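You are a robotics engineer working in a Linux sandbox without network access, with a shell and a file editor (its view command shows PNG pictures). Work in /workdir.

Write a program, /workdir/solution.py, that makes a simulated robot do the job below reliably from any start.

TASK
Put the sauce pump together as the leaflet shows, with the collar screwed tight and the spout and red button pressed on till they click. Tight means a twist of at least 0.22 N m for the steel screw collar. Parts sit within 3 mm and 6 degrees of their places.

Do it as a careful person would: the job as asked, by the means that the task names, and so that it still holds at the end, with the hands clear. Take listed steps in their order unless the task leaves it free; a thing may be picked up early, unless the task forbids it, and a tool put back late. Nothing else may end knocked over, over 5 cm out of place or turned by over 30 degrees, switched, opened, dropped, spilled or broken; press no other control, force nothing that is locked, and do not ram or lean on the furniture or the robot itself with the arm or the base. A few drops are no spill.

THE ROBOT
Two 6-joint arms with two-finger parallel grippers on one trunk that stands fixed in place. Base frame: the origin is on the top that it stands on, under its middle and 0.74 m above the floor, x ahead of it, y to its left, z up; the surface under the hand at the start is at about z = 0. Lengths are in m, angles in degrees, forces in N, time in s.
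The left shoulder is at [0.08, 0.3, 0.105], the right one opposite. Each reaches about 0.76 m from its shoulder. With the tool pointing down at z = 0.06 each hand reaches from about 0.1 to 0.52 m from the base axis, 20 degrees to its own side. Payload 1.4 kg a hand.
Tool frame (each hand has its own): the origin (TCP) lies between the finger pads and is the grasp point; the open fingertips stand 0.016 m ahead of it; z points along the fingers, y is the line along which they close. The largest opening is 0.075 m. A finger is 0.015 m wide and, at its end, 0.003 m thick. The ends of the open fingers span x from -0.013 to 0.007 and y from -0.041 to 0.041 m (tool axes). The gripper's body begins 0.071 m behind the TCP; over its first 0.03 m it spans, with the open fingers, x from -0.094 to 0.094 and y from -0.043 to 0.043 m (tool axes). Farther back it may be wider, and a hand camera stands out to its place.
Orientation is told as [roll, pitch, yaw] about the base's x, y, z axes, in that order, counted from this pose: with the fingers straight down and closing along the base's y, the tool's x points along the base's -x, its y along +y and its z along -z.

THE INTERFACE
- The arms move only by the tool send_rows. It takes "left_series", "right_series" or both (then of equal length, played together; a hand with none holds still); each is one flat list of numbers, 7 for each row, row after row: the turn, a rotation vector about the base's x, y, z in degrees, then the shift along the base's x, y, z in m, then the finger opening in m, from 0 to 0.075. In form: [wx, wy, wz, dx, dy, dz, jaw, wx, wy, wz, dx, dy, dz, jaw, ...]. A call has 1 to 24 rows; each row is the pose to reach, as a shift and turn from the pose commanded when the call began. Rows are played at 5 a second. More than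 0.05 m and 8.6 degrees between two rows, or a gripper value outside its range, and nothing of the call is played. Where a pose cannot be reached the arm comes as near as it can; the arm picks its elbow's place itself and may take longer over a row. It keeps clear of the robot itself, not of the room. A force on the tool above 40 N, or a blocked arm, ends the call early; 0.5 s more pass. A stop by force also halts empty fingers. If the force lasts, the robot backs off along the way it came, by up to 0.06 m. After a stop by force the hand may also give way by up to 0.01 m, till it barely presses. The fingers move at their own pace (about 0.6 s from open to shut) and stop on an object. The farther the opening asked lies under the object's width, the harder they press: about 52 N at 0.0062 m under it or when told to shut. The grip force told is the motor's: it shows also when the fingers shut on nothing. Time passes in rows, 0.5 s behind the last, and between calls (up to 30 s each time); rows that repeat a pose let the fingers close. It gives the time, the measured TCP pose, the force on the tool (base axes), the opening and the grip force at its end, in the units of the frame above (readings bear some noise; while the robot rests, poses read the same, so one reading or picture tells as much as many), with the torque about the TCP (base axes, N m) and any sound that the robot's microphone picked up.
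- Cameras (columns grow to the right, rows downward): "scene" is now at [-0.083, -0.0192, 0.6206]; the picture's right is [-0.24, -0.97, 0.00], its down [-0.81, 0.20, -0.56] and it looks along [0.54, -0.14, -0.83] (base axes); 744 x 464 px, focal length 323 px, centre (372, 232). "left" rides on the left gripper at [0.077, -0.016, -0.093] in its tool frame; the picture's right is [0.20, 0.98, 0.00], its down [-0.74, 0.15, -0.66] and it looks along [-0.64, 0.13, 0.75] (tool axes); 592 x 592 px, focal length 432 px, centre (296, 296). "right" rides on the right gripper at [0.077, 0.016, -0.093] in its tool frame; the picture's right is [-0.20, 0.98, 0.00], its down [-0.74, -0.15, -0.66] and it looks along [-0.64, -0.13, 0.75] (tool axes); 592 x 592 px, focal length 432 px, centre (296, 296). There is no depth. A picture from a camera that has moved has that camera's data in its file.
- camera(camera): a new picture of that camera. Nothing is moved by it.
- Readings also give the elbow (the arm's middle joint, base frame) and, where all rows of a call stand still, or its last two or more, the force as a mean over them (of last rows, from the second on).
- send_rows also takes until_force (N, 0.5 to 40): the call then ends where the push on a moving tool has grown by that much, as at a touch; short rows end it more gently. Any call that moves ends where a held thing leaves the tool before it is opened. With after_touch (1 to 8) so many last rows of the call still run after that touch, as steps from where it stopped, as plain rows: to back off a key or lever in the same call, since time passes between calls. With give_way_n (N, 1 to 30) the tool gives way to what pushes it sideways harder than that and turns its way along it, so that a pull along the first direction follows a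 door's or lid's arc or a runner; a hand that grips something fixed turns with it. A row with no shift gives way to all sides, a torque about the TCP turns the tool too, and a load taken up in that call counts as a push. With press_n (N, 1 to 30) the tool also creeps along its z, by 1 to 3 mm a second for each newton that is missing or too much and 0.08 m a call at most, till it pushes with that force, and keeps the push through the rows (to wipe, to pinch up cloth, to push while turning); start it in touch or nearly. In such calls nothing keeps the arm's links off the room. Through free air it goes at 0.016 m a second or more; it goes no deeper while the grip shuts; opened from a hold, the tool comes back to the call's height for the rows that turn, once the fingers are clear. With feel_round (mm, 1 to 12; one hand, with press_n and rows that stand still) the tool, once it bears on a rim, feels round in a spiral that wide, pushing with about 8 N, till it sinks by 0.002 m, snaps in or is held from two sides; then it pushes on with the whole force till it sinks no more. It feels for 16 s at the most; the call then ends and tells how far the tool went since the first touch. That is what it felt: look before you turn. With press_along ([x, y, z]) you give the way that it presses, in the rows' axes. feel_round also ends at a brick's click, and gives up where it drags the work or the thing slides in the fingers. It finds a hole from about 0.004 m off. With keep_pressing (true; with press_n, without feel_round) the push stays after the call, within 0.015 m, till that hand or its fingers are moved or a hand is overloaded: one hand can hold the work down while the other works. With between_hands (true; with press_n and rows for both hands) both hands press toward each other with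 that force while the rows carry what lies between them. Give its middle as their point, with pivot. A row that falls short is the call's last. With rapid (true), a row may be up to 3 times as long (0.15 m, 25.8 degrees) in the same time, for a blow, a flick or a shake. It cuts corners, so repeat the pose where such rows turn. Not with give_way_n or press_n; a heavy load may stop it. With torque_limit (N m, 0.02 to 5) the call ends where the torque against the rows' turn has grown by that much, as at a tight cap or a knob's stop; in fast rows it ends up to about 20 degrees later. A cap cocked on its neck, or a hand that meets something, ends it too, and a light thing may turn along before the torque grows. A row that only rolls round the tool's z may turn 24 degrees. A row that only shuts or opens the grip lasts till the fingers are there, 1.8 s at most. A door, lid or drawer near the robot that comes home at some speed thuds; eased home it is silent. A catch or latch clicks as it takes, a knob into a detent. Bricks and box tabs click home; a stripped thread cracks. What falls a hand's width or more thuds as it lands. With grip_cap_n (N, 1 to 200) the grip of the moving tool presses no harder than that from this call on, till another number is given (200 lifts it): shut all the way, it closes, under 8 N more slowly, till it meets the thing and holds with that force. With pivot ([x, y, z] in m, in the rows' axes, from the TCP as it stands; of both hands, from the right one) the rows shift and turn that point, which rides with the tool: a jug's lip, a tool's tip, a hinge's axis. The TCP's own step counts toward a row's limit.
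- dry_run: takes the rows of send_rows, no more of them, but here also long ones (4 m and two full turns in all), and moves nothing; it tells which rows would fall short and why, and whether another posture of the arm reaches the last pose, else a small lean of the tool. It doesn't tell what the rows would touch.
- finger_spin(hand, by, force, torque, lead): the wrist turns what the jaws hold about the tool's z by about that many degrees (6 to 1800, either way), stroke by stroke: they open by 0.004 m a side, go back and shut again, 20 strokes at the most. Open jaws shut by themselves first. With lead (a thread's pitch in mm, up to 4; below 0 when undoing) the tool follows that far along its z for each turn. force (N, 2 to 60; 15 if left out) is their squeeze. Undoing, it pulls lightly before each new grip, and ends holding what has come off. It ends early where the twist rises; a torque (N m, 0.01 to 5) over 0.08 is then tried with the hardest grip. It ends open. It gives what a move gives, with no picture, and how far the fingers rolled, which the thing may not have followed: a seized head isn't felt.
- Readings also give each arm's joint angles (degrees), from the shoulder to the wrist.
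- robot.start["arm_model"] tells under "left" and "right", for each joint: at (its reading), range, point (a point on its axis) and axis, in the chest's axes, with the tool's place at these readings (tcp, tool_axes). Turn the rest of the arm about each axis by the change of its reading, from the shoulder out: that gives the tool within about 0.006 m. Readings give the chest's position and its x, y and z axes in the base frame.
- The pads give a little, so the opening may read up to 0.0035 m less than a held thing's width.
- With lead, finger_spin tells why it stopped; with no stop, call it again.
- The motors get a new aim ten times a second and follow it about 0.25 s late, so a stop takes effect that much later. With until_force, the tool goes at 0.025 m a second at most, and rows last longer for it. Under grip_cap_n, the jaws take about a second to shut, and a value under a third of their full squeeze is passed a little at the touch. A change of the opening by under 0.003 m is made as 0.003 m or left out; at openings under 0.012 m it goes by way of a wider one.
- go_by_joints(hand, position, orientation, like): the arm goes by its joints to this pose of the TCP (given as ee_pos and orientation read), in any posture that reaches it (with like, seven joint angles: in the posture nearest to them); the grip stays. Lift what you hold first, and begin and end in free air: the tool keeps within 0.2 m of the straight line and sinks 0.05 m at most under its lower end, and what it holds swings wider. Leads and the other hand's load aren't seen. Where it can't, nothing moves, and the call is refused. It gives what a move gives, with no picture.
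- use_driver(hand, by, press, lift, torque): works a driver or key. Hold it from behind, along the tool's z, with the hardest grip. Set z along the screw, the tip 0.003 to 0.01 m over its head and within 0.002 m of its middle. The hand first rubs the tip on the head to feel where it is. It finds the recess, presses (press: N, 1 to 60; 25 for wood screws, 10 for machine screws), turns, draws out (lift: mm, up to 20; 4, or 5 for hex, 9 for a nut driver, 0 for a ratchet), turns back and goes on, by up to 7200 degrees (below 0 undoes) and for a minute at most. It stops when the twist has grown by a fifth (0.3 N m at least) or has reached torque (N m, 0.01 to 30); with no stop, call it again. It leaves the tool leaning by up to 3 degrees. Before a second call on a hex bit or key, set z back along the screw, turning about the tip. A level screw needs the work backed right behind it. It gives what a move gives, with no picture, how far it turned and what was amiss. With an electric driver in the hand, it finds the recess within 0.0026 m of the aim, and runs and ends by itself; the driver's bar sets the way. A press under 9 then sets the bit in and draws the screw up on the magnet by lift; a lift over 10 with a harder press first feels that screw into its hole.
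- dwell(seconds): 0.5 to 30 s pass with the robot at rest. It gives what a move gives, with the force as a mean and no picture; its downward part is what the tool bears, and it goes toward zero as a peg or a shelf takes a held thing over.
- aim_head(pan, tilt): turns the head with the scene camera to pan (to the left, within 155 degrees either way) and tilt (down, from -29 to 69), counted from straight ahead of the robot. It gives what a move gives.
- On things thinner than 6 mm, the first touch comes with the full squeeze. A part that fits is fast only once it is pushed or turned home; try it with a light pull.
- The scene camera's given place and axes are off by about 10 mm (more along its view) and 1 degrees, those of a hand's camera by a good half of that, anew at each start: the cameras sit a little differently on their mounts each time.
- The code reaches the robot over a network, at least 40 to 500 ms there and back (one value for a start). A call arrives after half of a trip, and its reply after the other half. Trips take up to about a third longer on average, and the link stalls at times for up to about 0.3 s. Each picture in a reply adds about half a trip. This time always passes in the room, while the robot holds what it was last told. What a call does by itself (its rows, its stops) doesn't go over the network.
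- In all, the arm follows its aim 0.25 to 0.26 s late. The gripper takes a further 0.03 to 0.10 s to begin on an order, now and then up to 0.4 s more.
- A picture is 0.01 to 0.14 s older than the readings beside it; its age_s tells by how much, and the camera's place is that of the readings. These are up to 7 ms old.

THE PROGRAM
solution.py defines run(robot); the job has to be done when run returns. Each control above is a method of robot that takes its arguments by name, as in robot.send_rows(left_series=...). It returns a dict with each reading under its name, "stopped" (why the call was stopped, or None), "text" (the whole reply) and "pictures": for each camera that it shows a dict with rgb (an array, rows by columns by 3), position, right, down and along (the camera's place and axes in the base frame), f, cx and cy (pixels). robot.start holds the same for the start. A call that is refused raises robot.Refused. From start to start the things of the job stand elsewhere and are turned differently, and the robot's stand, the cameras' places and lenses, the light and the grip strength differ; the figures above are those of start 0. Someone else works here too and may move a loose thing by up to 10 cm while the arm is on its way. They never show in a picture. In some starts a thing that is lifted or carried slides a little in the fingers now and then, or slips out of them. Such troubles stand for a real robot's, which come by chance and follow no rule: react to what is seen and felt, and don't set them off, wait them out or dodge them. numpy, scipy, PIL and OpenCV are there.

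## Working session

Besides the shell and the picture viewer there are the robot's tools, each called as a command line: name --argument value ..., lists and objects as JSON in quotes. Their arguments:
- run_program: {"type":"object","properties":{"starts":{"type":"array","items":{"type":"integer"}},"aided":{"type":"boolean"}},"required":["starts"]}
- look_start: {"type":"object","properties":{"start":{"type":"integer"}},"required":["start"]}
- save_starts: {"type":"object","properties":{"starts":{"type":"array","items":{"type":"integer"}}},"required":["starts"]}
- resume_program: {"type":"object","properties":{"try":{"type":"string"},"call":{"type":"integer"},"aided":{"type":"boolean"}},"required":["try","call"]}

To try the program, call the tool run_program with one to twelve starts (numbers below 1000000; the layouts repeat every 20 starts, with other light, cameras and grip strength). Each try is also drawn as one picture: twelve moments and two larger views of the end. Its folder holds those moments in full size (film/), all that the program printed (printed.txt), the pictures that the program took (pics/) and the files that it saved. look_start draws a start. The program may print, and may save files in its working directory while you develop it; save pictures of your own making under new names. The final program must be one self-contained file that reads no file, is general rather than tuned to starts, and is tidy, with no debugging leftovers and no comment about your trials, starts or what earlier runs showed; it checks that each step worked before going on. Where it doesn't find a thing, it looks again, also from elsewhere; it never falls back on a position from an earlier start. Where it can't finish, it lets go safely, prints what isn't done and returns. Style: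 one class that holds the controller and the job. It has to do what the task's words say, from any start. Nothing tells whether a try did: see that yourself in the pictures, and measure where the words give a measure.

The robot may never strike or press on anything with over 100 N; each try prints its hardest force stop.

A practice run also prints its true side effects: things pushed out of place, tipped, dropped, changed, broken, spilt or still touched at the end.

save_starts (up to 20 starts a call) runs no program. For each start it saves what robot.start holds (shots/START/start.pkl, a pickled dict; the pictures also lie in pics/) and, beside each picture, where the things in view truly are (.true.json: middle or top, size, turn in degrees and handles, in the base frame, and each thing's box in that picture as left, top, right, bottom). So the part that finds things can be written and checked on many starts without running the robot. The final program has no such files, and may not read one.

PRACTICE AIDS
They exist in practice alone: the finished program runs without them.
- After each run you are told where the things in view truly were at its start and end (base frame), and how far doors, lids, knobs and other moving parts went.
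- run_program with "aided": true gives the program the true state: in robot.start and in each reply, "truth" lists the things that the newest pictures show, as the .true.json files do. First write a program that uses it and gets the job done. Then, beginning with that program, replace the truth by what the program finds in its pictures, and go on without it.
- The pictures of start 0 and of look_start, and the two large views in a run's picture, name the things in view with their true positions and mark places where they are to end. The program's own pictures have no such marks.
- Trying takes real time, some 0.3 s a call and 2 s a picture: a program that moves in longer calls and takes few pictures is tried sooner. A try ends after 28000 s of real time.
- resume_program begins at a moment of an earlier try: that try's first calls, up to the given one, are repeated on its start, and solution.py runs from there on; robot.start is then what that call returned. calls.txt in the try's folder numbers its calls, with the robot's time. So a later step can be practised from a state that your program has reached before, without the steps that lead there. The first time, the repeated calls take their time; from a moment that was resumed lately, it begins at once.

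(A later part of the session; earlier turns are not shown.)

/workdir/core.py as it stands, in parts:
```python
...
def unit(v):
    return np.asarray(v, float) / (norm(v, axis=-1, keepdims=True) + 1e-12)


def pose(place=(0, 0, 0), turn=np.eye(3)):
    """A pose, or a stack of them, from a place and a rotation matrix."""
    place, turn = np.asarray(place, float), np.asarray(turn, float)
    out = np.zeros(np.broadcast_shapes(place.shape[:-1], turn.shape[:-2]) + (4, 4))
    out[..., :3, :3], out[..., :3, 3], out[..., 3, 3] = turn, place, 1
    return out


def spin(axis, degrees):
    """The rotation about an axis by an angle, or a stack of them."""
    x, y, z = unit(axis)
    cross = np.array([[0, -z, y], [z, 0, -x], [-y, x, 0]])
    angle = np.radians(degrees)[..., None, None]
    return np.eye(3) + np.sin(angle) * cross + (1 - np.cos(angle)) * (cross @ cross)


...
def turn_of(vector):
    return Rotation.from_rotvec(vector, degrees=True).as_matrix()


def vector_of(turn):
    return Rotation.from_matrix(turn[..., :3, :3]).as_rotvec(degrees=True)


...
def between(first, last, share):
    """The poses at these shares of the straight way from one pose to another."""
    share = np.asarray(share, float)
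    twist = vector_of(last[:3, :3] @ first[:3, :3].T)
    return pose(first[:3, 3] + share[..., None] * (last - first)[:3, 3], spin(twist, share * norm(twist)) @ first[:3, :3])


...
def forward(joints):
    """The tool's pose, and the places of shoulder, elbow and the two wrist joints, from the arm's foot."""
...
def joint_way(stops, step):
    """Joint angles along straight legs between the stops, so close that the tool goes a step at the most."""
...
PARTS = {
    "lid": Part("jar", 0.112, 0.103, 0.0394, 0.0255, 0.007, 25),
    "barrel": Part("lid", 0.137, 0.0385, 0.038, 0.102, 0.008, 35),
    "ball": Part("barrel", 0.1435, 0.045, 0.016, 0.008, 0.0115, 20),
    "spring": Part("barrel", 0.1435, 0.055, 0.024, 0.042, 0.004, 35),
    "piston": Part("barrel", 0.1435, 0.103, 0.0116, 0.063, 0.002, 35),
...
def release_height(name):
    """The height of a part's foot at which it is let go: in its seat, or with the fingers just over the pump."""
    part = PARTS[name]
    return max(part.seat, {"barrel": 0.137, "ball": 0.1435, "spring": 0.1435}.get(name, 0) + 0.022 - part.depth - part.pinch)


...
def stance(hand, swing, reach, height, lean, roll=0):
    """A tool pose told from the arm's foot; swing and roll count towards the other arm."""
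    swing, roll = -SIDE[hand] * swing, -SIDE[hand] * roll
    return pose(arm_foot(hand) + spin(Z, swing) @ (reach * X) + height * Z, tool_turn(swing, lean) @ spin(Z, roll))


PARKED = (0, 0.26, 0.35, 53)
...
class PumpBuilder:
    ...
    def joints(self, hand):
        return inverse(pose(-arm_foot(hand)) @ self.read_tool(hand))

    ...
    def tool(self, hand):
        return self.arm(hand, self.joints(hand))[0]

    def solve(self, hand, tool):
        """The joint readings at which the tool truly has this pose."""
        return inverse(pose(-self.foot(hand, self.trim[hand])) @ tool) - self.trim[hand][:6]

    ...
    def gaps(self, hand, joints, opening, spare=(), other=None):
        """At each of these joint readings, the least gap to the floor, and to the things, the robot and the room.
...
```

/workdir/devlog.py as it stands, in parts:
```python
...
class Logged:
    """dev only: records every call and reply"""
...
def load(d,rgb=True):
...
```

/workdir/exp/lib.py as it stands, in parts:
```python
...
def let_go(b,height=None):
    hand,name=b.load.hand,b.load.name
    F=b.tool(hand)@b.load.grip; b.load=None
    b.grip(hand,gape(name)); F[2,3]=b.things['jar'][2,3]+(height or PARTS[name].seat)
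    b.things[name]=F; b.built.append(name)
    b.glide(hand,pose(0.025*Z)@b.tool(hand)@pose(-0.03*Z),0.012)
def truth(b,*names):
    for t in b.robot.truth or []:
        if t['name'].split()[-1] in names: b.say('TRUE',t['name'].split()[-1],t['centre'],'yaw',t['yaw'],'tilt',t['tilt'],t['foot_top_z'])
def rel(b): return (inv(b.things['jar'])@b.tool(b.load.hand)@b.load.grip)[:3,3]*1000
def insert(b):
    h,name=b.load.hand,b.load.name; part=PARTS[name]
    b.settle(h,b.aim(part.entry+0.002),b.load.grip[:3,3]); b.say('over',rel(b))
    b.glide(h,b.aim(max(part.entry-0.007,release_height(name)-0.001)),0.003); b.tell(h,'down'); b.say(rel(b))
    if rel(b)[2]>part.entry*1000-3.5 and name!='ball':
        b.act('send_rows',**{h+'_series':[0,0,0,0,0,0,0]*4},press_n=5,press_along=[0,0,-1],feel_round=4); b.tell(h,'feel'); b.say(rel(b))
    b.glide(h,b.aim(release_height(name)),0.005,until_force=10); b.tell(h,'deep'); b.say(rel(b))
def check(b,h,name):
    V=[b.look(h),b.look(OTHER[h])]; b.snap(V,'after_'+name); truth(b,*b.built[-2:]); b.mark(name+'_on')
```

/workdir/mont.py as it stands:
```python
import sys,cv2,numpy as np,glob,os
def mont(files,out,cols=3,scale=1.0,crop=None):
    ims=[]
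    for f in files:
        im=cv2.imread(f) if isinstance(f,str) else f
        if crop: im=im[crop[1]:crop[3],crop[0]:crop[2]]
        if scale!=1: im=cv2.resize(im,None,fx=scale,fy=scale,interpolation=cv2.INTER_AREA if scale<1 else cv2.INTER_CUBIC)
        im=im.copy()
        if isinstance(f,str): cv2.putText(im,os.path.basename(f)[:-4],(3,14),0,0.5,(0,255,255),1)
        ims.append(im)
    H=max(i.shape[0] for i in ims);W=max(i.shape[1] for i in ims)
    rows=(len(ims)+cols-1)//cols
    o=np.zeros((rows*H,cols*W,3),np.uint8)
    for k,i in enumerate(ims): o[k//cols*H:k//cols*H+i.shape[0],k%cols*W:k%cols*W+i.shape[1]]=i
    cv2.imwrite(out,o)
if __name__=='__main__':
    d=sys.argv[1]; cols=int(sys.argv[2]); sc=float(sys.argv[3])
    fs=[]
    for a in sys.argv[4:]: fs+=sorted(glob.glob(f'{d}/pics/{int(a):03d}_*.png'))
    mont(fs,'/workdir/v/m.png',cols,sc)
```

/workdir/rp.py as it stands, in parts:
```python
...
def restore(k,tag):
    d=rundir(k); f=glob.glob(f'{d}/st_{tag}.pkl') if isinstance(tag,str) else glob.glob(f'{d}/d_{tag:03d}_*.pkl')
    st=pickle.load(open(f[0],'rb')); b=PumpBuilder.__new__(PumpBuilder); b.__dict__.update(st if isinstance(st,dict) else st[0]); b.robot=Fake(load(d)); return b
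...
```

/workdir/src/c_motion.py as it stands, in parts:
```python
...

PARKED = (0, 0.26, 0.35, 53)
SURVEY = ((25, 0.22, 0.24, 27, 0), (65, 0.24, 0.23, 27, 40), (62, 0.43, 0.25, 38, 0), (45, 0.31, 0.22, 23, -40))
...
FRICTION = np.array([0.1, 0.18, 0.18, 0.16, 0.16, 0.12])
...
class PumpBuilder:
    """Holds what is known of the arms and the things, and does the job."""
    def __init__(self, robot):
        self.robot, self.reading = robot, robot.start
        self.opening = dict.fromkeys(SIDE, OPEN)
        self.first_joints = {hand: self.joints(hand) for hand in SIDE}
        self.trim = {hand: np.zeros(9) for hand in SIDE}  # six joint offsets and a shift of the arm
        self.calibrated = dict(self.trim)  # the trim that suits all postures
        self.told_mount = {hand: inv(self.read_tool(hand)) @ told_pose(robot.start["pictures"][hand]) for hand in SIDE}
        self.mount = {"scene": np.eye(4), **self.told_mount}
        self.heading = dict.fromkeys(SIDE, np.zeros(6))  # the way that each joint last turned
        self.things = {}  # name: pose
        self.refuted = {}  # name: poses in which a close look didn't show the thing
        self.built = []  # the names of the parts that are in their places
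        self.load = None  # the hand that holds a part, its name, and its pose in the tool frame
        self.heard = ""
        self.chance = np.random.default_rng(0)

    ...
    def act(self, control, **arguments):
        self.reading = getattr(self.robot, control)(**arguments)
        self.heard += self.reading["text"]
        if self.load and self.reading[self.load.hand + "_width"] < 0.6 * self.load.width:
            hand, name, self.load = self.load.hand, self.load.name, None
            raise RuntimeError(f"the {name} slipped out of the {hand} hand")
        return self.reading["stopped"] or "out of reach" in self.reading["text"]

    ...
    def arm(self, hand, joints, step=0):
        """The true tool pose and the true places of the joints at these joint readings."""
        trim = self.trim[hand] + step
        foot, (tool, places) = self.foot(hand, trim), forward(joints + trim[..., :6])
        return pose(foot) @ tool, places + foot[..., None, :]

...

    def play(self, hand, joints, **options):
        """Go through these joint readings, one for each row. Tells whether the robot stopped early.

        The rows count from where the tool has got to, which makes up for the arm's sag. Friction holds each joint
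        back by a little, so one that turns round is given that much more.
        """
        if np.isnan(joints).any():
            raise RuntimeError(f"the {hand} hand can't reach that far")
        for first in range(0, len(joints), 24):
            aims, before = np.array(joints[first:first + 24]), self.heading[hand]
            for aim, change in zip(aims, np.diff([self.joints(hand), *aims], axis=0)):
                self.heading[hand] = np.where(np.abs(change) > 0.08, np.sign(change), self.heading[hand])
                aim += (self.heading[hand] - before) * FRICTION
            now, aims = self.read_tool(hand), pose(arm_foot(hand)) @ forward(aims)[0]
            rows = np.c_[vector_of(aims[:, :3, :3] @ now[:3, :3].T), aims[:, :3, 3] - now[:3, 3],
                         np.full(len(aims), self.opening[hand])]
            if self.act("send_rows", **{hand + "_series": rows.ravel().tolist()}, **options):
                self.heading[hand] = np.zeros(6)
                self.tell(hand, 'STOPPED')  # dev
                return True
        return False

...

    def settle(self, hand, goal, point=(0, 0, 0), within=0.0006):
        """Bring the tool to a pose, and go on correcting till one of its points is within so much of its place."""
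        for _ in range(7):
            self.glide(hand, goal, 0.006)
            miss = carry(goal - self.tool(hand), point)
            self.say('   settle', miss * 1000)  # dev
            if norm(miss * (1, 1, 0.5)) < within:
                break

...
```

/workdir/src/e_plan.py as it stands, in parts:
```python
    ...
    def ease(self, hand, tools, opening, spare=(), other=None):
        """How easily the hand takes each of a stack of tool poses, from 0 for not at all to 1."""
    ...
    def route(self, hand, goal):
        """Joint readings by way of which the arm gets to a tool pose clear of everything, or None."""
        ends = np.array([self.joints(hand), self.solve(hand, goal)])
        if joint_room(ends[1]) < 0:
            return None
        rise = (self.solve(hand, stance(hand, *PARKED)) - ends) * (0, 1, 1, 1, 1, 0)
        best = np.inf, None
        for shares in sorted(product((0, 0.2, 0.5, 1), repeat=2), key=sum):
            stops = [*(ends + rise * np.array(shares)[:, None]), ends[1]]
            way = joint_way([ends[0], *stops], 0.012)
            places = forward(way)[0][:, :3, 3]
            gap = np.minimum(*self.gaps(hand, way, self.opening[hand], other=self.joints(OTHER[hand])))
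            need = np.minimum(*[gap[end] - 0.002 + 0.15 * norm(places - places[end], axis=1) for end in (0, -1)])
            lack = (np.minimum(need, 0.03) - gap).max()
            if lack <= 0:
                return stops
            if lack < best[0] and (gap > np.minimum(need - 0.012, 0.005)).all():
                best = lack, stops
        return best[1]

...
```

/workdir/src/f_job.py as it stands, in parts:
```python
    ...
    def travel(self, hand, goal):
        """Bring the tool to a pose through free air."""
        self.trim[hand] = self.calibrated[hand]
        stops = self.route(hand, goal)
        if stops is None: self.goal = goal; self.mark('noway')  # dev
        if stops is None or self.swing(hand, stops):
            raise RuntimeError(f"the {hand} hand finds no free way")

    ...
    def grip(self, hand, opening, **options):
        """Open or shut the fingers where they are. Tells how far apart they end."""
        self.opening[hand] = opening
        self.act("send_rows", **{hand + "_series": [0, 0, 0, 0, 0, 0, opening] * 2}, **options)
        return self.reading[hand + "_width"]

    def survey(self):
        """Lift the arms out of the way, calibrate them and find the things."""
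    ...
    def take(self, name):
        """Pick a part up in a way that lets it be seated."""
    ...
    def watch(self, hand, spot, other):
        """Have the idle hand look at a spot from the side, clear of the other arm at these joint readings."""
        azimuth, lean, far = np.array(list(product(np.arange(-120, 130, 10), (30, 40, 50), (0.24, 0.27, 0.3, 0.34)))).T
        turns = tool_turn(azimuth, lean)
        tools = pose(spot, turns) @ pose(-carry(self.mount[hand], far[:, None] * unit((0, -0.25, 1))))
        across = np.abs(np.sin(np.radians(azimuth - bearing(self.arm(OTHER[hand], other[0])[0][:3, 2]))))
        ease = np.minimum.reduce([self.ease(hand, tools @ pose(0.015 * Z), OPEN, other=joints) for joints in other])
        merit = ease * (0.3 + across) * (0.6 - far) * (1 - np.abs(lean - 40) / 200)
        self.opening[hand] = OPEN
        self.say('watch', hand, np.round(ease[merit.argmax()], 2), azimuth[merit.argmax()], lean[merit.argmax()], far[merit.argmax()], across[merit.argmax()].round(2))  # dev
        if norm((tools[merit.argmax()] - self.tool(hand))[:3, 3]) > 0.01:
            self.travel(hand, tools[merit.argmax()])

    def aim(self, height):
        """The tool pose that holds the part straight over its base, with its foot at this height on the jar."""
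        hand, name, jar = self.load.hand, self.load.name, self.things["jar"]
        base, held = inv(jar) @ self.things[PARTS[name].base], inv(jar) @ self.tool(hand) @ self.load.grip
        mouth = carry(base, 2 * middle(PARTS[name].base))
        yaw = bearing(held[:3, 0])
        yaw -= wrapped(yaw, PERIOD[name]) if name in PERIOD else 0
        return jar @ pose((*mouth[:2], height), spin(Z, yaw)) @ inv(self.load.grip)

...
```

```bash
cd /workdir && cat devlog.py rp.py mk.sh dv.sh sh.py lg.py build.py; ls; sh dv.sh 14 | tail -40
```

```text
import pickle, numpy as np
class Logged:
    """dev only: records every call and reply"""
    def __init__(s, robot):
        s._r=robot; s.start=robot.start; s.Refused=robot.Refused; s._f=open('log.pkl','wb'); s.n=0; s.truth=robot.start.get('truth')
        s._put('start',{},robot.start)
    def _put(s,name,kw,r):
        d={k:v for k,v in r.items() if k!='pictures'}
        d['pictures']={c:{k:v for k,v in p.items() if k!='rgb'} for c,p in r.get('pictures',{}).items()}
        pickle.dump((s.n,name,kw,d),s._f); s._f.flush()
    def __getattr__(s,name):
        def call(**kw):
            s.n+=1
            r=getattr(s._r,name)(**kw); s._put(name,kw,r); s.truth=r.get('truth',s.truth); return r
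        return call
def load(d,rgb=True):
    import glob,cv2,re
    out=[]; f=open(d+'/log.pkl','rb')
    while True:
        try: out.append(pickle.load(f))
        except EOFError: break
    if rgb:
        fs={}
        for p in sorted(glob.glob(d+'/pics/*.png'),key=lambda p:int(p.split('/')[-1].split('_')[0])): fs.setdefault(p[:-4].split('_')[-1],[]).append(p)
        for n,name,kw,r in out:
            for c,p in r['pictures'].items():
                if fs.get(c): p['file']=fs[c].pop(0)
    return out
def rgb(p):
    import cv2
    return dict(p,rgb=cv2.imread(p['file'])[:,:,::-1].copy())
from core import *; import core; from devlog import load, rgb; import pickle, glob
from mont import mont
draw=core._draw
class Fake:
    def __init__(s,L): s.L={n:r for n,nm,kw,r in L}; s.start=L[0][3]; s.n=0
    def camera(s,camera): return {'pictures':{camera:rgb(s.L[s.n]['pictures'][camera])}}
def rundir(k): return sorted(glob.glob(f'/workdir/runs/*_start{k}'))[-1] if isinstance(k,int) else '/workdir/runs/'+k
def restore(k,tag):
    d=rundir(k); f=glob.glob(f'{d}/st_{tag}.pkl') if isinstance(tag,str) else glob.glob(f'{d}/d_{tag:03d}_*.pkl')
    st=pickle.load(open(f[0],'rb')); b=PumpBuilder.__new__(PumpBuilder); b.__dict__.update(st if isinstance(st,dict) else st[0]); b.robot=Fake(load(d)); return b
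def view(b,n):
    L=b.robot.L; b.reading=next(L[k] for k in range(n,-1,-1) if 'left_ee_pos' in L.get(k,{})); b.robot.n=n
    return b.look(next(iter(L[n]['pictures'])))
def cams(b): return [(n,next(iter(r['pictures']))) for n,r in b.robot.L.items() if r['pictures'] and n]
def true(b,n): 
    L=b.robot.L; return {t['name'].split()[-1]:t for k in range(n+1) for t in L.get(k,{}).get('truth') or []}
cat /workdir/exp/lib.py - > /workdir/exp/cur.py && cd /workdir && python3 build.py dev exp/cur.py
d=$(ls -d /workdir/runs/*_start${1}| tail -1); grep -v '   settle' $d/dev.txt | sed -n "/${2:-MARK survey}/,\$p" | cut -c1-${3:-230} | sed 's/  */ /g'; echo $d
import sys,glob,cv2,numpy as np
from mont import mont
d=sorted(glob.glob(f'/workdir/runs/*_start{sys.argv[1]}'))[-1] if sys.argv[1].isdigit() else '/workdir/runs/'+sys.argv[1]
ims=[]
for a in sys.argv[4:]:
    n,*k=a.split('.'); im=cv2.imread(glob.glob(f'{d}/d_{int(n):03d}_*.jpg')[0])
    P=[im[:,i:i+592] for i in range(0,im.shape[1],592)]
    ims+=[P[int(j)] for j in k[0]] if k else P
mont(ims,'/workdir/v/m.png',int(sys.argv[2]),float(sys.argv[3]),crop=(0,0,592,460))
import sys,numpy as np
from devlog import load
np.set_printoptions(suppress=True,precision=1,linewidth=200)
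L=load(sys.argv[1],False); h=sys.argv[2]; a,b=int(sys.argv[3]),int(sys.argv[4])
for n,nm,kw,r in L:
    if a<=n<=b and 't' in r:
        first=r['text'].split('\nt:')[0] if not r['text'].startswith('t:') else ''
        rest=[l for l in r['text'].split('\n') if not l.startswith(('left_','right_','t:','chest','head'))]
        print(n,nm[:4],{k:(len(v)//7 if 'series' in k else v) for k,v in kw.items()},'t%.1f'%r['t'],np.array(r[h+'_ee_pos'])*1000,'F',np.array(r[h+'_contact_force']),'T',np.array(r[h+'_wrist_torque'])*100,'w%.1f g%.0f'%(r[h+'_width']*1000,r[h+'_grasp_force']),r['stopped'] or '',' '.join(rest)[:int(sys.argv[5]) if len(sys.argv)>5 else 300])
import sys,glob,re
src=''.join(open(f).read() for f in sorted(glob.glob('/workdir/src/[a-z]_*.py')))
open('/workdir/core.py','w').write(src+'\n'+open('/workdir/dev.py').read())
if len(sys.argv)>1:
    src+='\n\nimport sys; sys.path.insert(0,"/workdir")\n'+open('/workdir/dev.py').read()+'\n'+(open(sys.argv[2]).read() if len(sys.argv)>2 else '')
else:
    src=''.join(l for l in src.splitlines(True) if not l.rstrip().endswith('# dev'))
open('/workdir/solution.py','w').write(src)
__pycache__
build.py
cams.pkl
cams2.pkl
core.py
data.py
dev.py
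devlog.py
dv.sh
exp
exp0.py
fing.pkl
fing.py
kin.py
lg.py
mk.sh
mont.py
pics
rp.py
runs
sh.pkl
sh.py
shots
solution.py
src
start0
t1.py
t2.py
t3.py
t4.py
t5.py
t6.py
t7.py
t_cal.py
t_find.py
t_mount.py
t_plan.py
t_servo.py
t_x.py
tr.py
v
vis0.py
viz.py
[26 31s] MARK survey
[26 31s] take lid left 0.99 lean 25
[29 53s] seen 0.8 [0.3 0.2 0. ] [ 0.1 0. -0. -0. 0.2 0.1 0. -0.8 -0.2]
[35 61s] shut tcp [342.1 122.1 44.1] F [ 0.1 0.1 -0.1] T [-4. 1. -5.] w 38.1 g 58 | 
[37 66s] watch right 1.0 60.0 50.0 0.3 0.99
[40 69s] steer miss [ -0.5 1. -18.3] [-0.2 1. 0.3] grip [-0.2 0.1 -0.7] [-0.1 -0.3 -0. ] jar [0.2 0.3] tool [-1.1 -0.6 -0.3] [76 56 74 75]
[45 75s] steer miss [ 0.5 -0.3 0.5] [ 0.1 -0.1 1. ] grip [ 0. -0. -0.1] [-0. 0.1 0. ] jar [ 0. -0.5] tool [-0.2 0. -0.3] [78 35 57 68]
[45 75s] TRUE lid [0.222, -0.049, 0.147] yaw -89.0 tilt 0 [0.13, 0.165]
[45 75s] MARK lid_over
[51 81s] over [ 0.1 0. 114.5]
[52 83s] down tcp [220.2 -49.1 154.5] F [ 0.2 -0.6 1.9] T [-11. 5. -1.] w 38.1 g 58 | 
[52 83s] [ 1.3 0.1 111.2]
[53 100s] feel tcp [219.8 -54.9 150.9] F [-0.7 0.2 5.6] T [-2. 36. -4.] w 38.1 g 58 | the left tool went since the first touch: [0.0, -0.0049, -0.0031]
[53 100s] [ 9.4 0.5 108. ]
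[54 101s] deep tcp [220.8 -55.4 152.6] F [-0.5 2.7 8.1] T [-47. 3. -2.] w 38.1 g 58 | 
[54 101s] [ 8.5 1.2 109.4]
[58 104s] TRUE jar [0.223, -0.049, 0.068] yaw -89.0 tilt 0 [0.012, 0.124]
[58 104s] TRUE lid [0.222, -0.061, 0.138] yaw -89.0 tilt 5 [0.116, 0.159]
[58 104s] MARK lid_on
[58 104s] take barrel left 0.95 lean 40
[62 111s] seen 0.72 [-0.1 0.7 0. ] [-0.1 -0.1 -0.1 -0.1 0.1 0.2 -0.4 -0.4 -0.5]
[66 117s] shut tcp [282.9 228.6 119.8] F [-0.4 0.1 0. ] T [0. 0. 4.] w 36.5 g 58 | 
[68 122s] watch right 1.0 50.0 50.0 0.27 0.95
[68 122s] MARK noway
[68 122s] TROUBLE the right hand finds no free way
/workdir/runs/017_start14
```

View /workdir/start0/pics/000_scene.png

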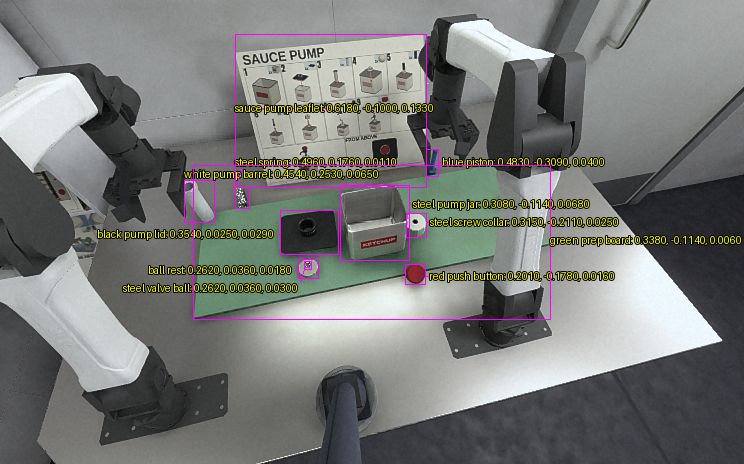

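```bash
cd /workdir && ls runs/017_start14 && python3 sh.py 14 2 1.2 45 58 && python3 lg.py runs/017_start14 left 45 56 200
```

```text
calls.txt
d_026_survey.jpg
d_026_survey.pkl
d_029_take_lid.jpg
d_029_take_lid.pkl
d_040_steer_lid.jpg
d_040_steer_lid.pkl
d_045_steer_lid.jpg
d_045_steer_lid.pkl
d_058_after_lid.jpg
d_058_after_lid.pkl
d_062_take_barrel.jpg
d_062_take_barrel.pkl
dev.txt
film
film.png
log.pkl
pics
printed.txt
solution.py
st_lid_on.pkl
st_lid_over.pkl
st_noway.pkl
st_survey.pkl
46 send {'left_series': 2} t76.4 [233.2 -30.5 151.5] F [ 0.5 -0.9 -0.5] T [ 6.  3. -1.] w38.1 g58  left joints allow a turn about the tool's z of: [140.0, -90.0]
47 send {'left_series': 2} t77.4 [234.3 -29.5 147.4] F [-0.1  1.5 -1.3] T [-1.  2. -3.] w38.1 g58  left joints allow a turn about the tool's z of: [140.0, -90.0]
48 send {'left_series': 2} t78.3 [232.6 -30.2 148.5] F [-0.5 -0.2 -1.2] T [0. 1. 1.] w38.1 g58  left joints allow a turn about the tool's z of: [140.0, -90.0]
49 send {'left_series': 2} t79.3 [234.1 -30.2 149.4] F [ 0.   0.8 -1.7] T [1. 1. 1.] w38.1 g58  left joints allow a turn about the tool's z of: [140.0, -100.0]
50 send {'left_series': 2} t80.3 [233.7 -30.6 151. ] F [-1.5  0.1 -0.7] T [-1. -1.  2.] w38.1 g58  left joints allow a turn about the tool's z of: [140.0, -100.0]
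51 send {'left_series': 2} t81.2 [233.5 -30.2 149.7] F [-0.1 -0.2 -0.8] T [0. 1. 1.] w38.1 g58  left joints allow a turn about the tool's z of: [140.0, -100.0]
52 send {'left_series': 5} t82.8 [233.5 -31.  146. ] F [ 0.2 -0.6  1.9] T [-11.   5.  -1.] w38.1 g58  left joints allow a turn about the tool's z of: [140.0, -100.0]
53 send {'left_series': 4, 'press_n': 5, 'press_along': [0, 0, -1], 'feel_round': 4} t99.9 [233.4 -37.  140.6] F [1.1 0.3 8.1] T [-2. 36. -4.] w38.1 g58  left joints allow a turn about the tool's z of: [150.0, -90.0] the left tool went since the first touch: [0.0, -0.0049, -0.0031]
54 send {'left_series': 3, 'until_force': 10} t101.1 [234.4 -37.3 143.3] F [-0.5  2.7  8.1] T [-47.   3.  -2.] w38.1 g58  left joints allow a turn about the tool's z of: [140.0, -100.0]
55 send {'left_series': 2} t102.2 [237.6 -31.7 141.9] F [0.7 0.8 8.5] T [-27.  15.   2.] w69.1 g0  left joints allow a turn about the tool's z of: [140.0, -100.0]
56 send {'left_series': 6} t104.0 [218.2 -13.2 167.8] F [ 0.3  1.4 -0.9] T [-2. -2.  1.] w69.1 g0  left joints allow a turn about the tool's z of: [150.0, -90.0]
```

View /workdir/v/m.png

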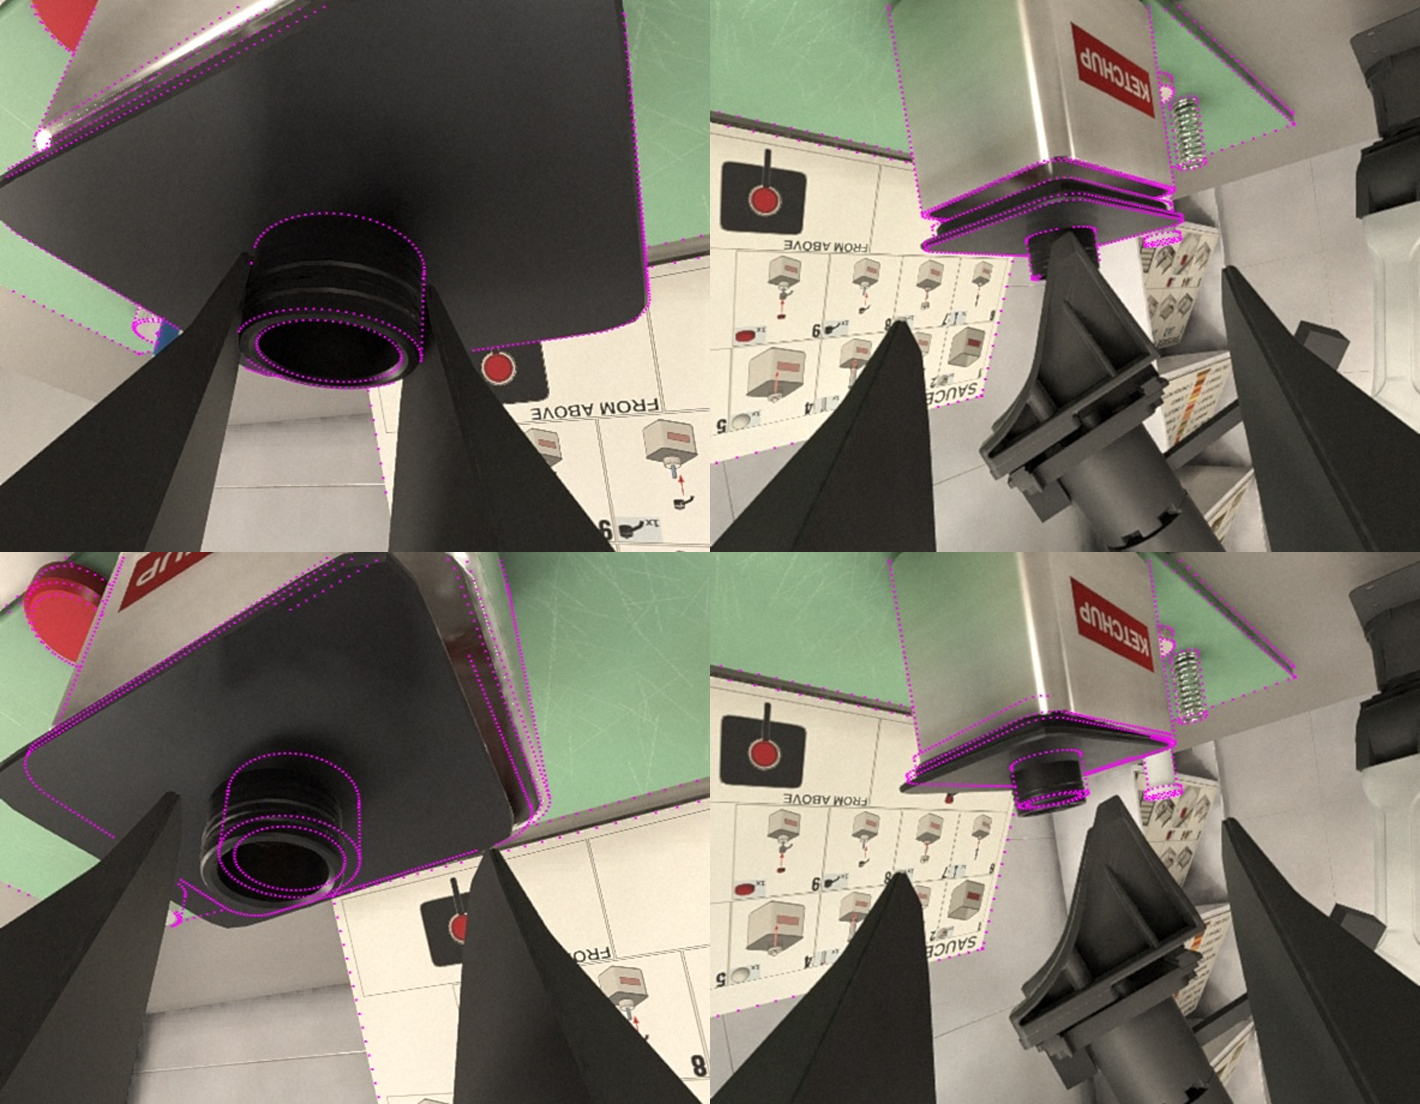

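```bash
cd /workdir && export OMP_NUM_THREADS=1 OPENBLAS_NUM_THREADS=1 && python3 build.py && cat > t_x.py <<'E'
from rp import *
b=restore(14,'noway'); L=b.robot.L; b.reading=L[68]
h='right'; goal=b.goal
ends=np.array([b.joints(h),b.solve(h,goal)]); print(ends, b.joints('left'))
print(b.tool(h)[:3,3],goal[:3,3],b.tool('left')[:3,3])
rise=(b.solve(h,stance(h,*PARKED))-ends)*(0,1,1,1,1,0)
for shares in ((0,0),(0.5,0.5),(1,1),(1,0)):
    stops=[*(ends+rise*np.array(shares)[:,None]),ends[1]]
    way=joint_way([ends[0],*stops],0.012)
    f,g=b.gaps(h,way,b.opening[h],other=b.joints('left')); f2,g2=b.gaps(h,way,b.opening[h])
    print(shares,(g*1000).astype(int),(g2*1000).astype(int))
E
python3 t_x.py
```

```text
[[  2.1 -21.   -9.3  69.8  -2.1  -1.2]
 [ 84.5 -51.3  29.9  69.4 -25.6  20.9]] [-62.9   6.5 -20.8  69.3   2.3  -1.7]
[ 0.3 -0.3  0.3] [ 0.1 -0.2  0.2] [ 0.2 -0.   0.3]
(0, 0) [88 88 88 88 88 83 76 69 61 53 46 40 34 26 20 14 10  6  4  1  0  0  3  7 12 18 24 30 36 43 50 54 54] [88 88 88 88 88 88 88 88 88 88 87 87 87 87 86 86 86 85 85 84 84 83 83 82 81 81 80 79 79 78 77 76 76]
(0.5, 0.5) [ 88  88  88  88  88  81  72  64  55  48  41  32  24  16   8  -1 -10 -19 -28 -37 -42 -38 -32 -25 -18 -10 -10 -10  -7  -3   2   7  11  15  18  21  25  30  36  41  47  54] [88 88 88 88 88 88 88 88 88 88 88 87 87 87 87 87 86 86 86 85 85 85 84 84 84 83 83 82 82 77 68 60 52 59 64 70 76 77 77 77 76 76]
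(1, 1) [ 88  88  88  88  88  82  73  64  55  46  37  29  21  13   2  -8 -18 -28 -39 -50 -60 -65 -58 -67 -56 -52 -51 -55 -55 -48 -44 -37 -29 -22 -12  -2  -3  -2  -1   0   3   5   7   9  13  17  20  24  29
  35  41  47  54] [88 88 88 88 88 88 88 88 88 88 88 88 88 87 87 87 87 87 87 87 87 86 86 86 86 86 86 85 85 74 62 51 39 27 14  2  6 13 20 24 28 34 41 48 56 62 68 74 78 77 77 76 76]
(1, 0) [88 88 88 88 88 82 75 68 60 52 45 39 34 26 20 14 10  6  4  1  0  0  3  7 12 18 24 30 37 43 50 54 54] [88 88 88 88 88 88 88 88 88 88 87 87 87 87 86 86 86 85 85 84 84 83 83 82 81 81 80 79 79 78 77 76 76]
```

```bash
cd /workdir && python3 - <<'E'
import re
def sub(f,a,b):
    s=open(f).read(); assert s.count(a)==1,(f,a,s.count(a)); open(f,'w').write(s.replace(a,b))
f='src/c_motion.py'
s=open(f).read()
i=s.index('    def play('); j=s.index('    def settle(')
s=s[:i]+'''    def play(self, hand, joints, touching=False, **options):
        """Go through these joint readings, one for each row. Tells whether the robot stopped early.

        In free air the rows count from where the tool has got to, which makes up for the arm's sag; in touch they
        count from its last aim. Friction holds each joint back by a little, so one that turns round is given that more.
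        """
        if np.isnan(joints).any():
            raise RuntimeError(f"the {hand} hand can't reach that far")
        for first in range(0, len(joints), 24):
            start = self.aimed[hand] if touching else self.joints(hand)
            aims, before = np.array(joints[first:first + 24]), self.heading[hand]
            self.aimed[hand] = aims[-1].copy()
            for aim, change in zip(aims, np.diff([start, *aims], axis=0)):
                self.heading[hand] = np.where(np.abs(change) > 0.08, np.sign(change), self.heading[hand])
                aim += (self.heading[hand] - before) * FRICTION
            now, aims = forward(start)[0], forward(aims)[0]
            rows = np.c_[vector_of(aims @ inv(now)), (aims - now)[:, :3, 3], np.full(len(aims), self.opening[hand])]
            if self.act("send_rows", **{hand + "_series": rows.ravel().tolist()}, **options):
                self.heading[hand], self.aimed[hand] = np.zeros(6), self.joints(hand)
                self.tell(hand, 'STOPPED')  # dev
                return True
        return False

    def trace(self, hand, tools, step=0.025, touching=False, **options):
        """Move the tool along straight lines through these poses."""
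        way = [self.arm(hand, self.aimed[hand])[0] if touching else self.tool(hand)]
        for goal in tools:
            count = 1 + int(max(norm((goal - way[-1])[:3, 3]) / step, norm(vector_of(goal @ inv(way[-1]))) / 6))
            way.extend(between(way[-1], goal, np.arange(1, count + 1) / count))
        return self.play(hand, self.solve(hand, np.array([*way[1:], way[-1]])), touching, **options)

    def glide(self, hand, goal, step=0.025, **options):
        return self.trace(hand, [goal], step, **options)

'''+s[j:]
s=s.replace('''        self.heading = dict''','''        self.aimed = dict(self.first_joints)  # the joint readings that each arm was last sent to
        self.heading = dict''')
s=s.replace('PARKED = (0, 0.26, 0.35, 53)','PARKED, TUCKED = (0, 0.26, 0.35, 53), (0, 0.15, 0.24, 35)')
open(f,'w').write(s)
f='src/e_plan.py'
sub(f,'''        rise = (self.solve(hand, stance(hand, *PARKED)) - ends) * (0, 1, 1, 1, 1, 0)
        best = np.inf, None
        for shares in sorted(product((0, 0.2, 0.5, 1), repeat=2), key=sum):
            stops = [*(ends + rise * np.array(shares)[:, None]), ends[1]]
''','''        best = np.inf, None
        for posture, shares in product((PARKED, TUCKED), sorted(product((0, 0.2, 0.5, 1), repeat=2), key=sum)):
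            rise = (self.solve(hand, stance(hand, *posture)) - ends) * (0, 1, 1, 1, 1, 0)
            stops = [*(ends + rise * np.array(shares)[:, None]), ends[1]]
''')
f='src/f_job.py'
sub(f,'''        self.say('watch', hand, np.round(ease[merit.argmax()], 2), azimuth[merit.argmax()], lean[merit.argmax()], far[merit.argmax()], across[merit.argmax()].round(2))  # dev
        if norm((tools[merit.argmax()] - self.tool(hand))[:3, 3]) > 0.01:
            self.travel(hand, tools[merit.argmax()])
''','''        for best in np.argsort(-merit)[:min(20, np.count_nonzero(merit))]:
            if self.route(hand, tools[best]) is not None:
                self.say('watch', hand, np.round(ease[best], 2), azimuth[best], lean[best], far[best], across[best].round(2))  # dev
                return self.travel(hand, tools[best])
''')
sub(f,'''    def aim(self, height):
        """The tool pose that holds the part straight over its base, with its foot at this height on the jar."""''','''    def aim(self, height, shift=np.zeros(3), tip=np.zeros(3)):
        """The tool pose that holds the part over its base, with its foot at this height on the jar."""''')
sub(f,'''jar @ pose((*mouth[:2], height), spin(Z, yaw)) @ inv''','''jar @ pose((*mouth[:2], height) + shift, turn_of(tip) @ spin(Z, yaw)) @ inv''')
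s=open('exp/lib.py').read()
i=s.index('def insert('); j=s.index('def check(')
s=s[:i]+'''def relT(b):
    F=inv(b.things['jar'])@b.tool(b.load.hand)@b.load.grip
    return F[:3,3]*1000, F[:2,2]*57.3
def insert(b,tip=None,shift=0.0025):
    h,name=b.load.hand,b.load.name; part=PARTS[name]
    d=unit((inv(b.things['jar'])@b.tool(h))[:3,2]*(-1,-1,0))
    if name=='lid': d=np.sign(d)*(1,1,0)
    tip=tip or {'lid':4}.get(name,7); R={'lid':0.07}.get(name,0.015)
    T=unit(np.cross(Z,d))*tip; s=d*shift; e=part.entry
    b.say('d',d)
    b.settle(h,b.aim(e+0.002+R*np.sin(np.radians(tip)),-s,T),b.load.grip[:3,3]); b.say('over',*relT(b))
    W=[b.aim(e-0.003,-s,T),b.aim(e-0.005,s,T),b.aim(e-0.007,s,T*0),b.aim(e-0.01,s*0,T*0)]
    for w in W:
        b.glide(h,w,0.002,touching=True); b.tell(h,'dip'); b.say(*relT(b))
    if release_height(name)<e-0.012:
        b.glide(h,b.aim(release_height(name)),0.005,touching=True); b.tell(h,'deep'); b.say(*relT(b))
'''+s[j:]
open('exp/lib.py','w').write(s)
E
sed -i 's/ if not l.startswith((.left_.,.right_.,.t:.,.chest.,.head.)))/&/' lg.py
sh mk.sh <<'E'
def run(robot):
    b=PumpBuilder(Logged(robot))
    b.survey(); b.mark('survey')
    for name in ('lid','barrel','ball','spring','piston'):
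        take(b,name); h=b.load.hand; truth(b,name); b.mark(name+'_over')
        if name!='ball': insert(b)
        else: b.settle(h,b.aim(release_height(name)),b.load.grip[:3,3])
        let_go(b); check(b,h,name)
E
```

```text
(no output)
```

run_program --starts '[14]' --aided true

```text
start 14: the program crashed; ended at 269 s after 201 calls; force stops 0; side effects: none; picture: runs/018_start14/film.png
truly, at the start (base frame, m): steel pump jar middle [0.223, -0.048, 0.068], turned -89.0 degrees; black pump lid middle [0.345, 0.122, 0.029], turned -89.0 degrees; white pump barrel middle [0.287, 0.227, 0.065], turned -168.0 degrees; steel valve ball middle [0.225, 0.104, 0.03], turned -89.0 degrees; steel spring middle [0.22, 0.164, 0.04], turned 73.0 degrees; blue piston middle [0.329, -0.241, 0.052], turned -111.0 degrees; steel screw collar middle [0.381, -0.312, 0.025], turned -135.0 degrees; black pump spout middle [0.185, -0.338, 0.029], turned -130.0 degrees; red push button middle [0.191, -0.152, 0.02], turned -68.0 degrees; ball rest middle [0.225, 0.104, 0.018], turned -89.0 degrees; green prep board middle [0.304, -0.045, 0.006], turned -89.0 degrees; sauce pump leaflet middle [0.559, 0.024, 0.133], turned -89.0 degrees
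truly, at the end (base frame, m): steel pump jar middle [0.223, -0.048, 0.068], turned -89.0 degrees; black pump lid middle [0.222, -0.049, 0.133], turned -89.0 degrees; white pump barrel middle [0.222, -0.049, 0.106], turned 138.0 degrees; steel spring middle [0.22, 0.164, 0.04], turned 73.0 degrees; blue piston middle [0.329, -0.241, 0.052], turned -111.0 degrees; steel screw collar middle [0.381, -0.312, 0.025], turned -135.0 degrees; black pump spout middle [0.185, -0.338, 0.029], turned -130.0 degrees; red push button middle [0.191, -0.152, 0.02], turned -68.0 degrees; ball rest middle [0.226, 0.103, 0.017], turned -91.0 degrees; green prep board middle [0.304, -0.045, 0.006], turned -89.0 degrees; sauce pump leaflet middle [0.559, 0.024, 0.133], turned -89.0 degrees
Traceback (most recent call last):
  File "solution.py", line 1456, in run
    take(b,name); h=b.load.hand; truth(b,name); b.mark(name+'_over')
                    ^^^^^^^^^^^
AttributeError: 'NoneType' object has no attribute 'hand'
```

```bash
cd /workdir && sh dv.sh 14
```

```text
[26 31s] MARK survey
[26 31s] take lid left 0.99 lean 25
[29 52s] seen 0.81 [0.1 0.2 0. ] [ 0.2 0. -0. 0. 0.2 0. 1. -0.5 -0.1]
[32 57s] shut tcp [343.5 122.8 44.1] F [-0.8 0.1 0.2] T [ 0. -6. 2.] w 38.1 g 58 | 
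[34 62s] watch right 1.0 60.0 50.0 0.3 0.99
[37 66s] steer miss [ -3.1 4. -10.6] [ 0. 1.1 -0.1] grip [ 0.5 0.1 -0.8] [-0.1 -0.1 -0.1] jar [0.4 0.2] tool [ 1.2 -3.9 -3. ] [83 22 79 71]
[43 72s] steer miss [ 0.9 0. -0.3] [-0.1 -0. -0. ] grip [ 0. -0. -0.] [-0. 0. 0.] jar [ 0.1 -0.5] tool [-0.3 -0.2 0.4] [82 18 86 68]
[51 78s] steer miss [ 0.3 -3.1 -1.7] [-0.1 -0.1 0.2] grip [ 0. 0. -0.] [0. 0. 0.] jar [-0.2 -1.4] tool [-0.9 1.8 2. ] [81 29 81 66]
[57 84s] TRUE lid [0.223, -0.049, 0.148] yaw -89.0 tilt 0 [0.131, 0.166]
[57 84s] MARK lid_over
[57 84s] d [-1. -1. 0.]
[59 86s] over [ 2. 2.3 119. ] [-2.9 -2.8]
[60 88s] dip tcp [221.9 -50.4 155.5] F [ 0.5 -0.6 3.1] T [17. -9. -1.] w 38.1 g 58 | 
[60 88s] [ 2. 1.7 112.3] [-2.9 -2.8]
[61 90s] dip tcp [219.3 -47. 153.3] F [ 1.3 -1.2 -0.1] T [ 4. -2. -2.] w 38.1 g 57 | 
[61 90s] [ -1.1 -0.6 110.1] [-3.5 -3.3]
[62 91s] dip tcp [220.7 -47.8 151.5] F [-0.7 1.1 -0.7] T [-3. -3. -2.] w 38.1 g 58 | 
[62 91s] [ -1.8 -0.6 108. ] [-0.7 -0.7]
[63 92s] dip tcp [221.9 -49.7 149.3] F [-0.2 -0.2 -1.6] T [ 4. 0. -2.] w 38.1 g 57 | 
[63 92s] [ -0.1 0.5 105.8] [-0.5 -0.5]
[67 95s] TRUE jar [0.223, -0.048, 0.068] yaw -89.0 tilt 0 [0.012, 0.124]
[67 95s] TRUE lid [0.223, -0.049, 0.133] yaw -89.0 tilt 0 [0.116, 0.15]
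[67 95s] MARK lid_on
[67 95s] take barrel left 0.95 lean 40
[71 102s] seen 0.72 [-0.1 0.1 0. ] [-0.1 -0.1 -0.1 -0.2 -0. 0.1 1. -0.4 -0.2]
[74 107s] shut tcp [283. 226.8 120.1] F [ 0.2 -0.2 0.7] T [-1. 4. 0.] w 36.7 g 58 | 
[76 112s] watch right 1.0 50.0 50.0 0.27 0.94
[79 116s] steer miss [ -2.9 -1.2 -13.9] [ 0.1 0.5 -0. ] grip [0.2 1.2 0. ] [-0.5 -0.3 0.4] jar [-0.9 1.6] tool [1.1 1.6 1.4] [69 78 0 79]
[83 121s] steer miss [2.8 1.6 0.4] [-0. -0.1 -0. ] grip [ 0.4 -0. -0.2] [ 0. 0.3 -0. ] jar [1. 1.8] tool [-1.4 0.3 -0.8] [69 68 90 83]
[92 128s] steer miss [-2.5 0.8 -1. ] [0.5 0.4 0. ] grip [-0.1 -0. 0. ] [ 0. -0.1 -0. ] jar [-0.4 -0.2] tool [ 1.1 0.3 -0.3] [68 78 0 81]
[99 135s] TRUE barrel [0.222, -0.048, 0.209] yaw 142.0 tilt 0 [0.156, 0.261]
[99 135s] MARK barrel_over
[99 135s] d [-0.9 -0.5 -0. ]
[104 140s] over [ 1.9 1.6 139.8] [-6.1 -3.4]
[105 142s] dip tcp [215.8 -34.8 253.6] F [ 2.9 -1.1 2.7] T [ 9. 2. -8.] w 36.7 g 58 | 
[105 142s] [ 1.7 1.6 134.8] [-6.1 -3.6]
[106 143s] dip tcp [214.3 -32.3 251.4] F [ 1. -0.3 0.5] T [ 1. -3. -1.] w 36.7 g 58 | 
[106 143s] [ -0.2 0.3 132.7] [-6.4 -3.7]
[107 145s] dip tcp [220.4 -42.3 251. ] F [-0.3 0.4 -1.8] T [0. 0. 1.] w 36.7 g 58 | 
[107 145s] [ -1.7 0.5 130.7] [-0.2 -0.6]
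[108 146s] dip tcp [220.7 -44.3 247.2] F [ 0.9 -2.1 2.5] T [ 5. 1. -1.] w 36.7 g 58 | 
[108 146s] [ -0.6 0.1 126.9] [ 0.3 -0.3]
[109 150s] deep tcp [221.3 -43.9 169. ] F [ 0.8 -0.1 0.2] T [-1. 2. 2.] w 36.7 g 58 | 
[109 150s] [-1. 0.7 48.7] [ 0.3 -0.3]
[113 153s] TRUE lid [0.222, -0.049, 0.133] yaw -89.0 tilt 0 [0.116, 0.15]
[113 153s] TRUE barrel [0.222, -0.05, 0.106] yaw 142.0 tilt 0 [0.053, 0.158]
[113 153s] MARK barrel_on
[113 153s] take ball left 0.22 lean 20
[117 160s] seen 0.85 [-0.3 0.2 0. ] [-0.1 -0.1 -0.1 -0.2 0.4 0.2 0.2 0.2 0.1]
[120 165s] shut tcp [224.1 106.5 41.6] F [0.3 0.3 1.3] T [2. 5. 3.] w 14.0 g 58 | 
[122 169s] watch right 1.0 50.0 50.0 0.27 0.95
[125 174s] steer miss [ 0.8 -3.4 -16.2] [-0.2 0.1 -0. ] grip [ 1.5 -0.2 -3.2] [ 0.1 0.4 -0. ] jar [-0.5 -0.4] tool [ 0.7 2.2 -0.4] [72 0 63 49]
[134 183s] steer miss [-1.4 3.7 0.2] [0.6 0.4 0. ] grip [-1.4 0.3 2. ] [-0.1 -0.3 0. ] jar [0.1 0.3] tool [-0.5 -0.2 -0.2] [86 0 63 42]
[138 185s] steer miss [ 0.5 0.5 -0.2] [ 0.3 -0.1 0. ] grip [-0. -0. 0.] [ 0. -0. 0.] jar [0.1 0.3] tool [ 0.1 -0.7 -0.1] [86 0 67 52]
[141 189s] TRUE ball [0.222, -0.049, 0.17] yaw -105.0 tilt 30 [0.158, 0.183]
[141 189s] MARK ball_over
[150 198s] STOPPED tcp [216.7 -36.4 223.5] F [-0.5 1.2 -0.8] T [ 0. -2. -1.] w 45.9 g 0 | left hand out of reach, approached as far as the arm can: row 5 (row 5: joint 4 at its end (1 is at the shoulder); short by 0.006 m and 0.0
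[152 198s] TRUE barrel [0.222, -0.049, 0.106] yaw 138.0 tilt 0 [0.053, 0.158]
[152 198s] MARK ball_on
[152 198s] take spring left 0.99 lean 35
[156 206s] seen 0.56 [1.3 0.1 0. ] [ 0. -0.2 -0.1 -0.2 -0.1 -0. 0.8 -0.1 -0.9]
[156 206s] find spring (31, 0.58)
[157 208s] STOPPED tcp [191.5 176. 109.2] F [-0.4 -1.2 0. ] T [-1. 3. -1.] w 54.0 g 0 | left hand out of reach, approached as far as the arm can: row 1 (row 1: the arm would meet the robot's body; short by 0.014 m and 1.0 degre
[158 209s] STOPPED tcp [191.5 176. 109.2] F [ 0.5 -0.9 0.1] T [-1. 0. -1.] w 54.0 g 0 | left hand out of reach, approached as far as the arm can: row 1 (row 1: the arm would meet the robot's body; short by 0.007 m and 0.0 degre
[159 209s] STOPPED tcp [191.4 176.1 109.2] F [-0.3 -0.5 1. ] T [-4. 3. -1.] w 54.0 g 0 | left hand out of reach, approached as far as the arm can: row 1 (row 1: the arm would meet the robot's body; short by 0.007 m and 0.0 degre
[160 210s] STOPPED tcp [191.4 176.1 109.1] F [ 0.4 -1. -0.4] T [-1. 2. -1.] w 54.0 g 0 | left hand out of reach, approached as far as the arm can: row 1 (row 1: the arm would meet the robot's body; short by 0.006 m and 0.0 degre
[161 211s] STOPPED tcp [191.4 176.1 109.1] F [ 0.7 -1.1 1.1] T [0. 2. 0.] w 54.0 g 0 | left hand out of reach, approached as far as the arm can: row 1 (row 1: the arm would meet the robot's body; short by 0.007 m and 0.0 degrees)
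[162 212s] STOPPED tcp [191.4 176.1 109.1] F [ 0.6 -1.6 0.6] T [-2. 3. -1.] w 54.0 g 0 | left hand out of reach, approached as far as the arm can: row 1 (row 1: the arm would meet the robot's body; short by 0.006 m and 0.0 degre
[163 212s] STOPPED tcp [191.5 176.1 109.1] F [ 0.9 -0.7 0.2] T [-2. 4. -2.] w 54.0 g 0 | left hand out of reach, approached as far as the arm can: row 1 (row 1: the arm would meet the robot's body; short by 0.006 m and 0.0 degre
[164 213s] STOPPED tcp [191.5 176.2 109. ] F [-0.4 -0.4 0.9] T [0. 3. 0.] w 54.0 g 0 | left hand out of reach, approached as far as the arm can: row 1 (row 1: the arm would meet the robot's body; short by 0.007 m and 0.0 degrees)
[165 214s] shut tcp [191.3 176.9 108. ] F [ 0.2 -0.5 0.3] T [ 1. -2. 1.] w 0.0 g 32 | 
[165 214s] TROUBLE the left hand missed the spring
[168 219s] find spring (23, 0.87)
[168 219s] take spring left 0.98 lean 35
[171 223s] seen 0.5 [1.5 0.5 0. ] [ 0.1 -0.2 -0.1 -0.1 0.1 -0.1 1.4 0.6 -0.3]
[171 223s] find spring (31, 0.53)
[171 223s] take spring left 0.13 lean 80
[174 227s] find spring (24, 0.9)
[174 227s] take spring left 0.98 lean 35
[177 231s] seen 0.47 [ 0.5 -0.2 0. ] [ 0.1 -0.2 -0. -0.1 0.1 -0. 1.2 0.5 -0.5]
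[177 231s] find spring (28, 0.51)
[177 231s] take spring left 0.13 lean 80
[180 236s] find spring (24, 0.9)
[180 236s] take spring left 0.98 lean 35
[183 239s] seen 0.49 [ 0.4 -0.2 0. ] [ 0.1 -0.2 -0. -0.1 0.1 -0.1 1.2 0.4 -0.4]
[183 239s] find spring (29, 0.52)
[183 239s] TROUBLE the spring doesn't show clearly
[185 244s] find spring (23, 0.87)
[185 244s] take spring left 0.98 lean 35
[188 248s] seen 0.48 [1.4 0.4 0. ] [ 0.1 -0.2 -0. -0. 0.1 -0.1 1.4 0.5 -0.4]
[188 248s] find spring (29, 0.52)
[188 248s] take spring left 0.14 lean 80
[191 252s] find spring (24, 0.9)
[191 252s] take spring left 0.98 lean 35
[194 256s] seen 0.52 [ 0.5 -0.2 0. ] [ 0.1 -0.1 -0. -0.1 0. -0.1 1.3 0.6 -0.2]
[194 256s] find spring (30, 0.52)
[194 256s] take spring left 0.14 lean 80
[197 260s] find spring (24, 0.9)
[197 260s] take spring left 0.98 lean 35
[200 264s] seen 0.49 [0.1 0.1 0. ] [ 0. -0.2 -0.1 -0.1 0.1 0. 1.2 0.4 -0.5]
[200 264s] find spring (27, 0.51)
[200 264s] TROUBLE the spring doesn't show clearly
/workdir/runs/018_start14
```

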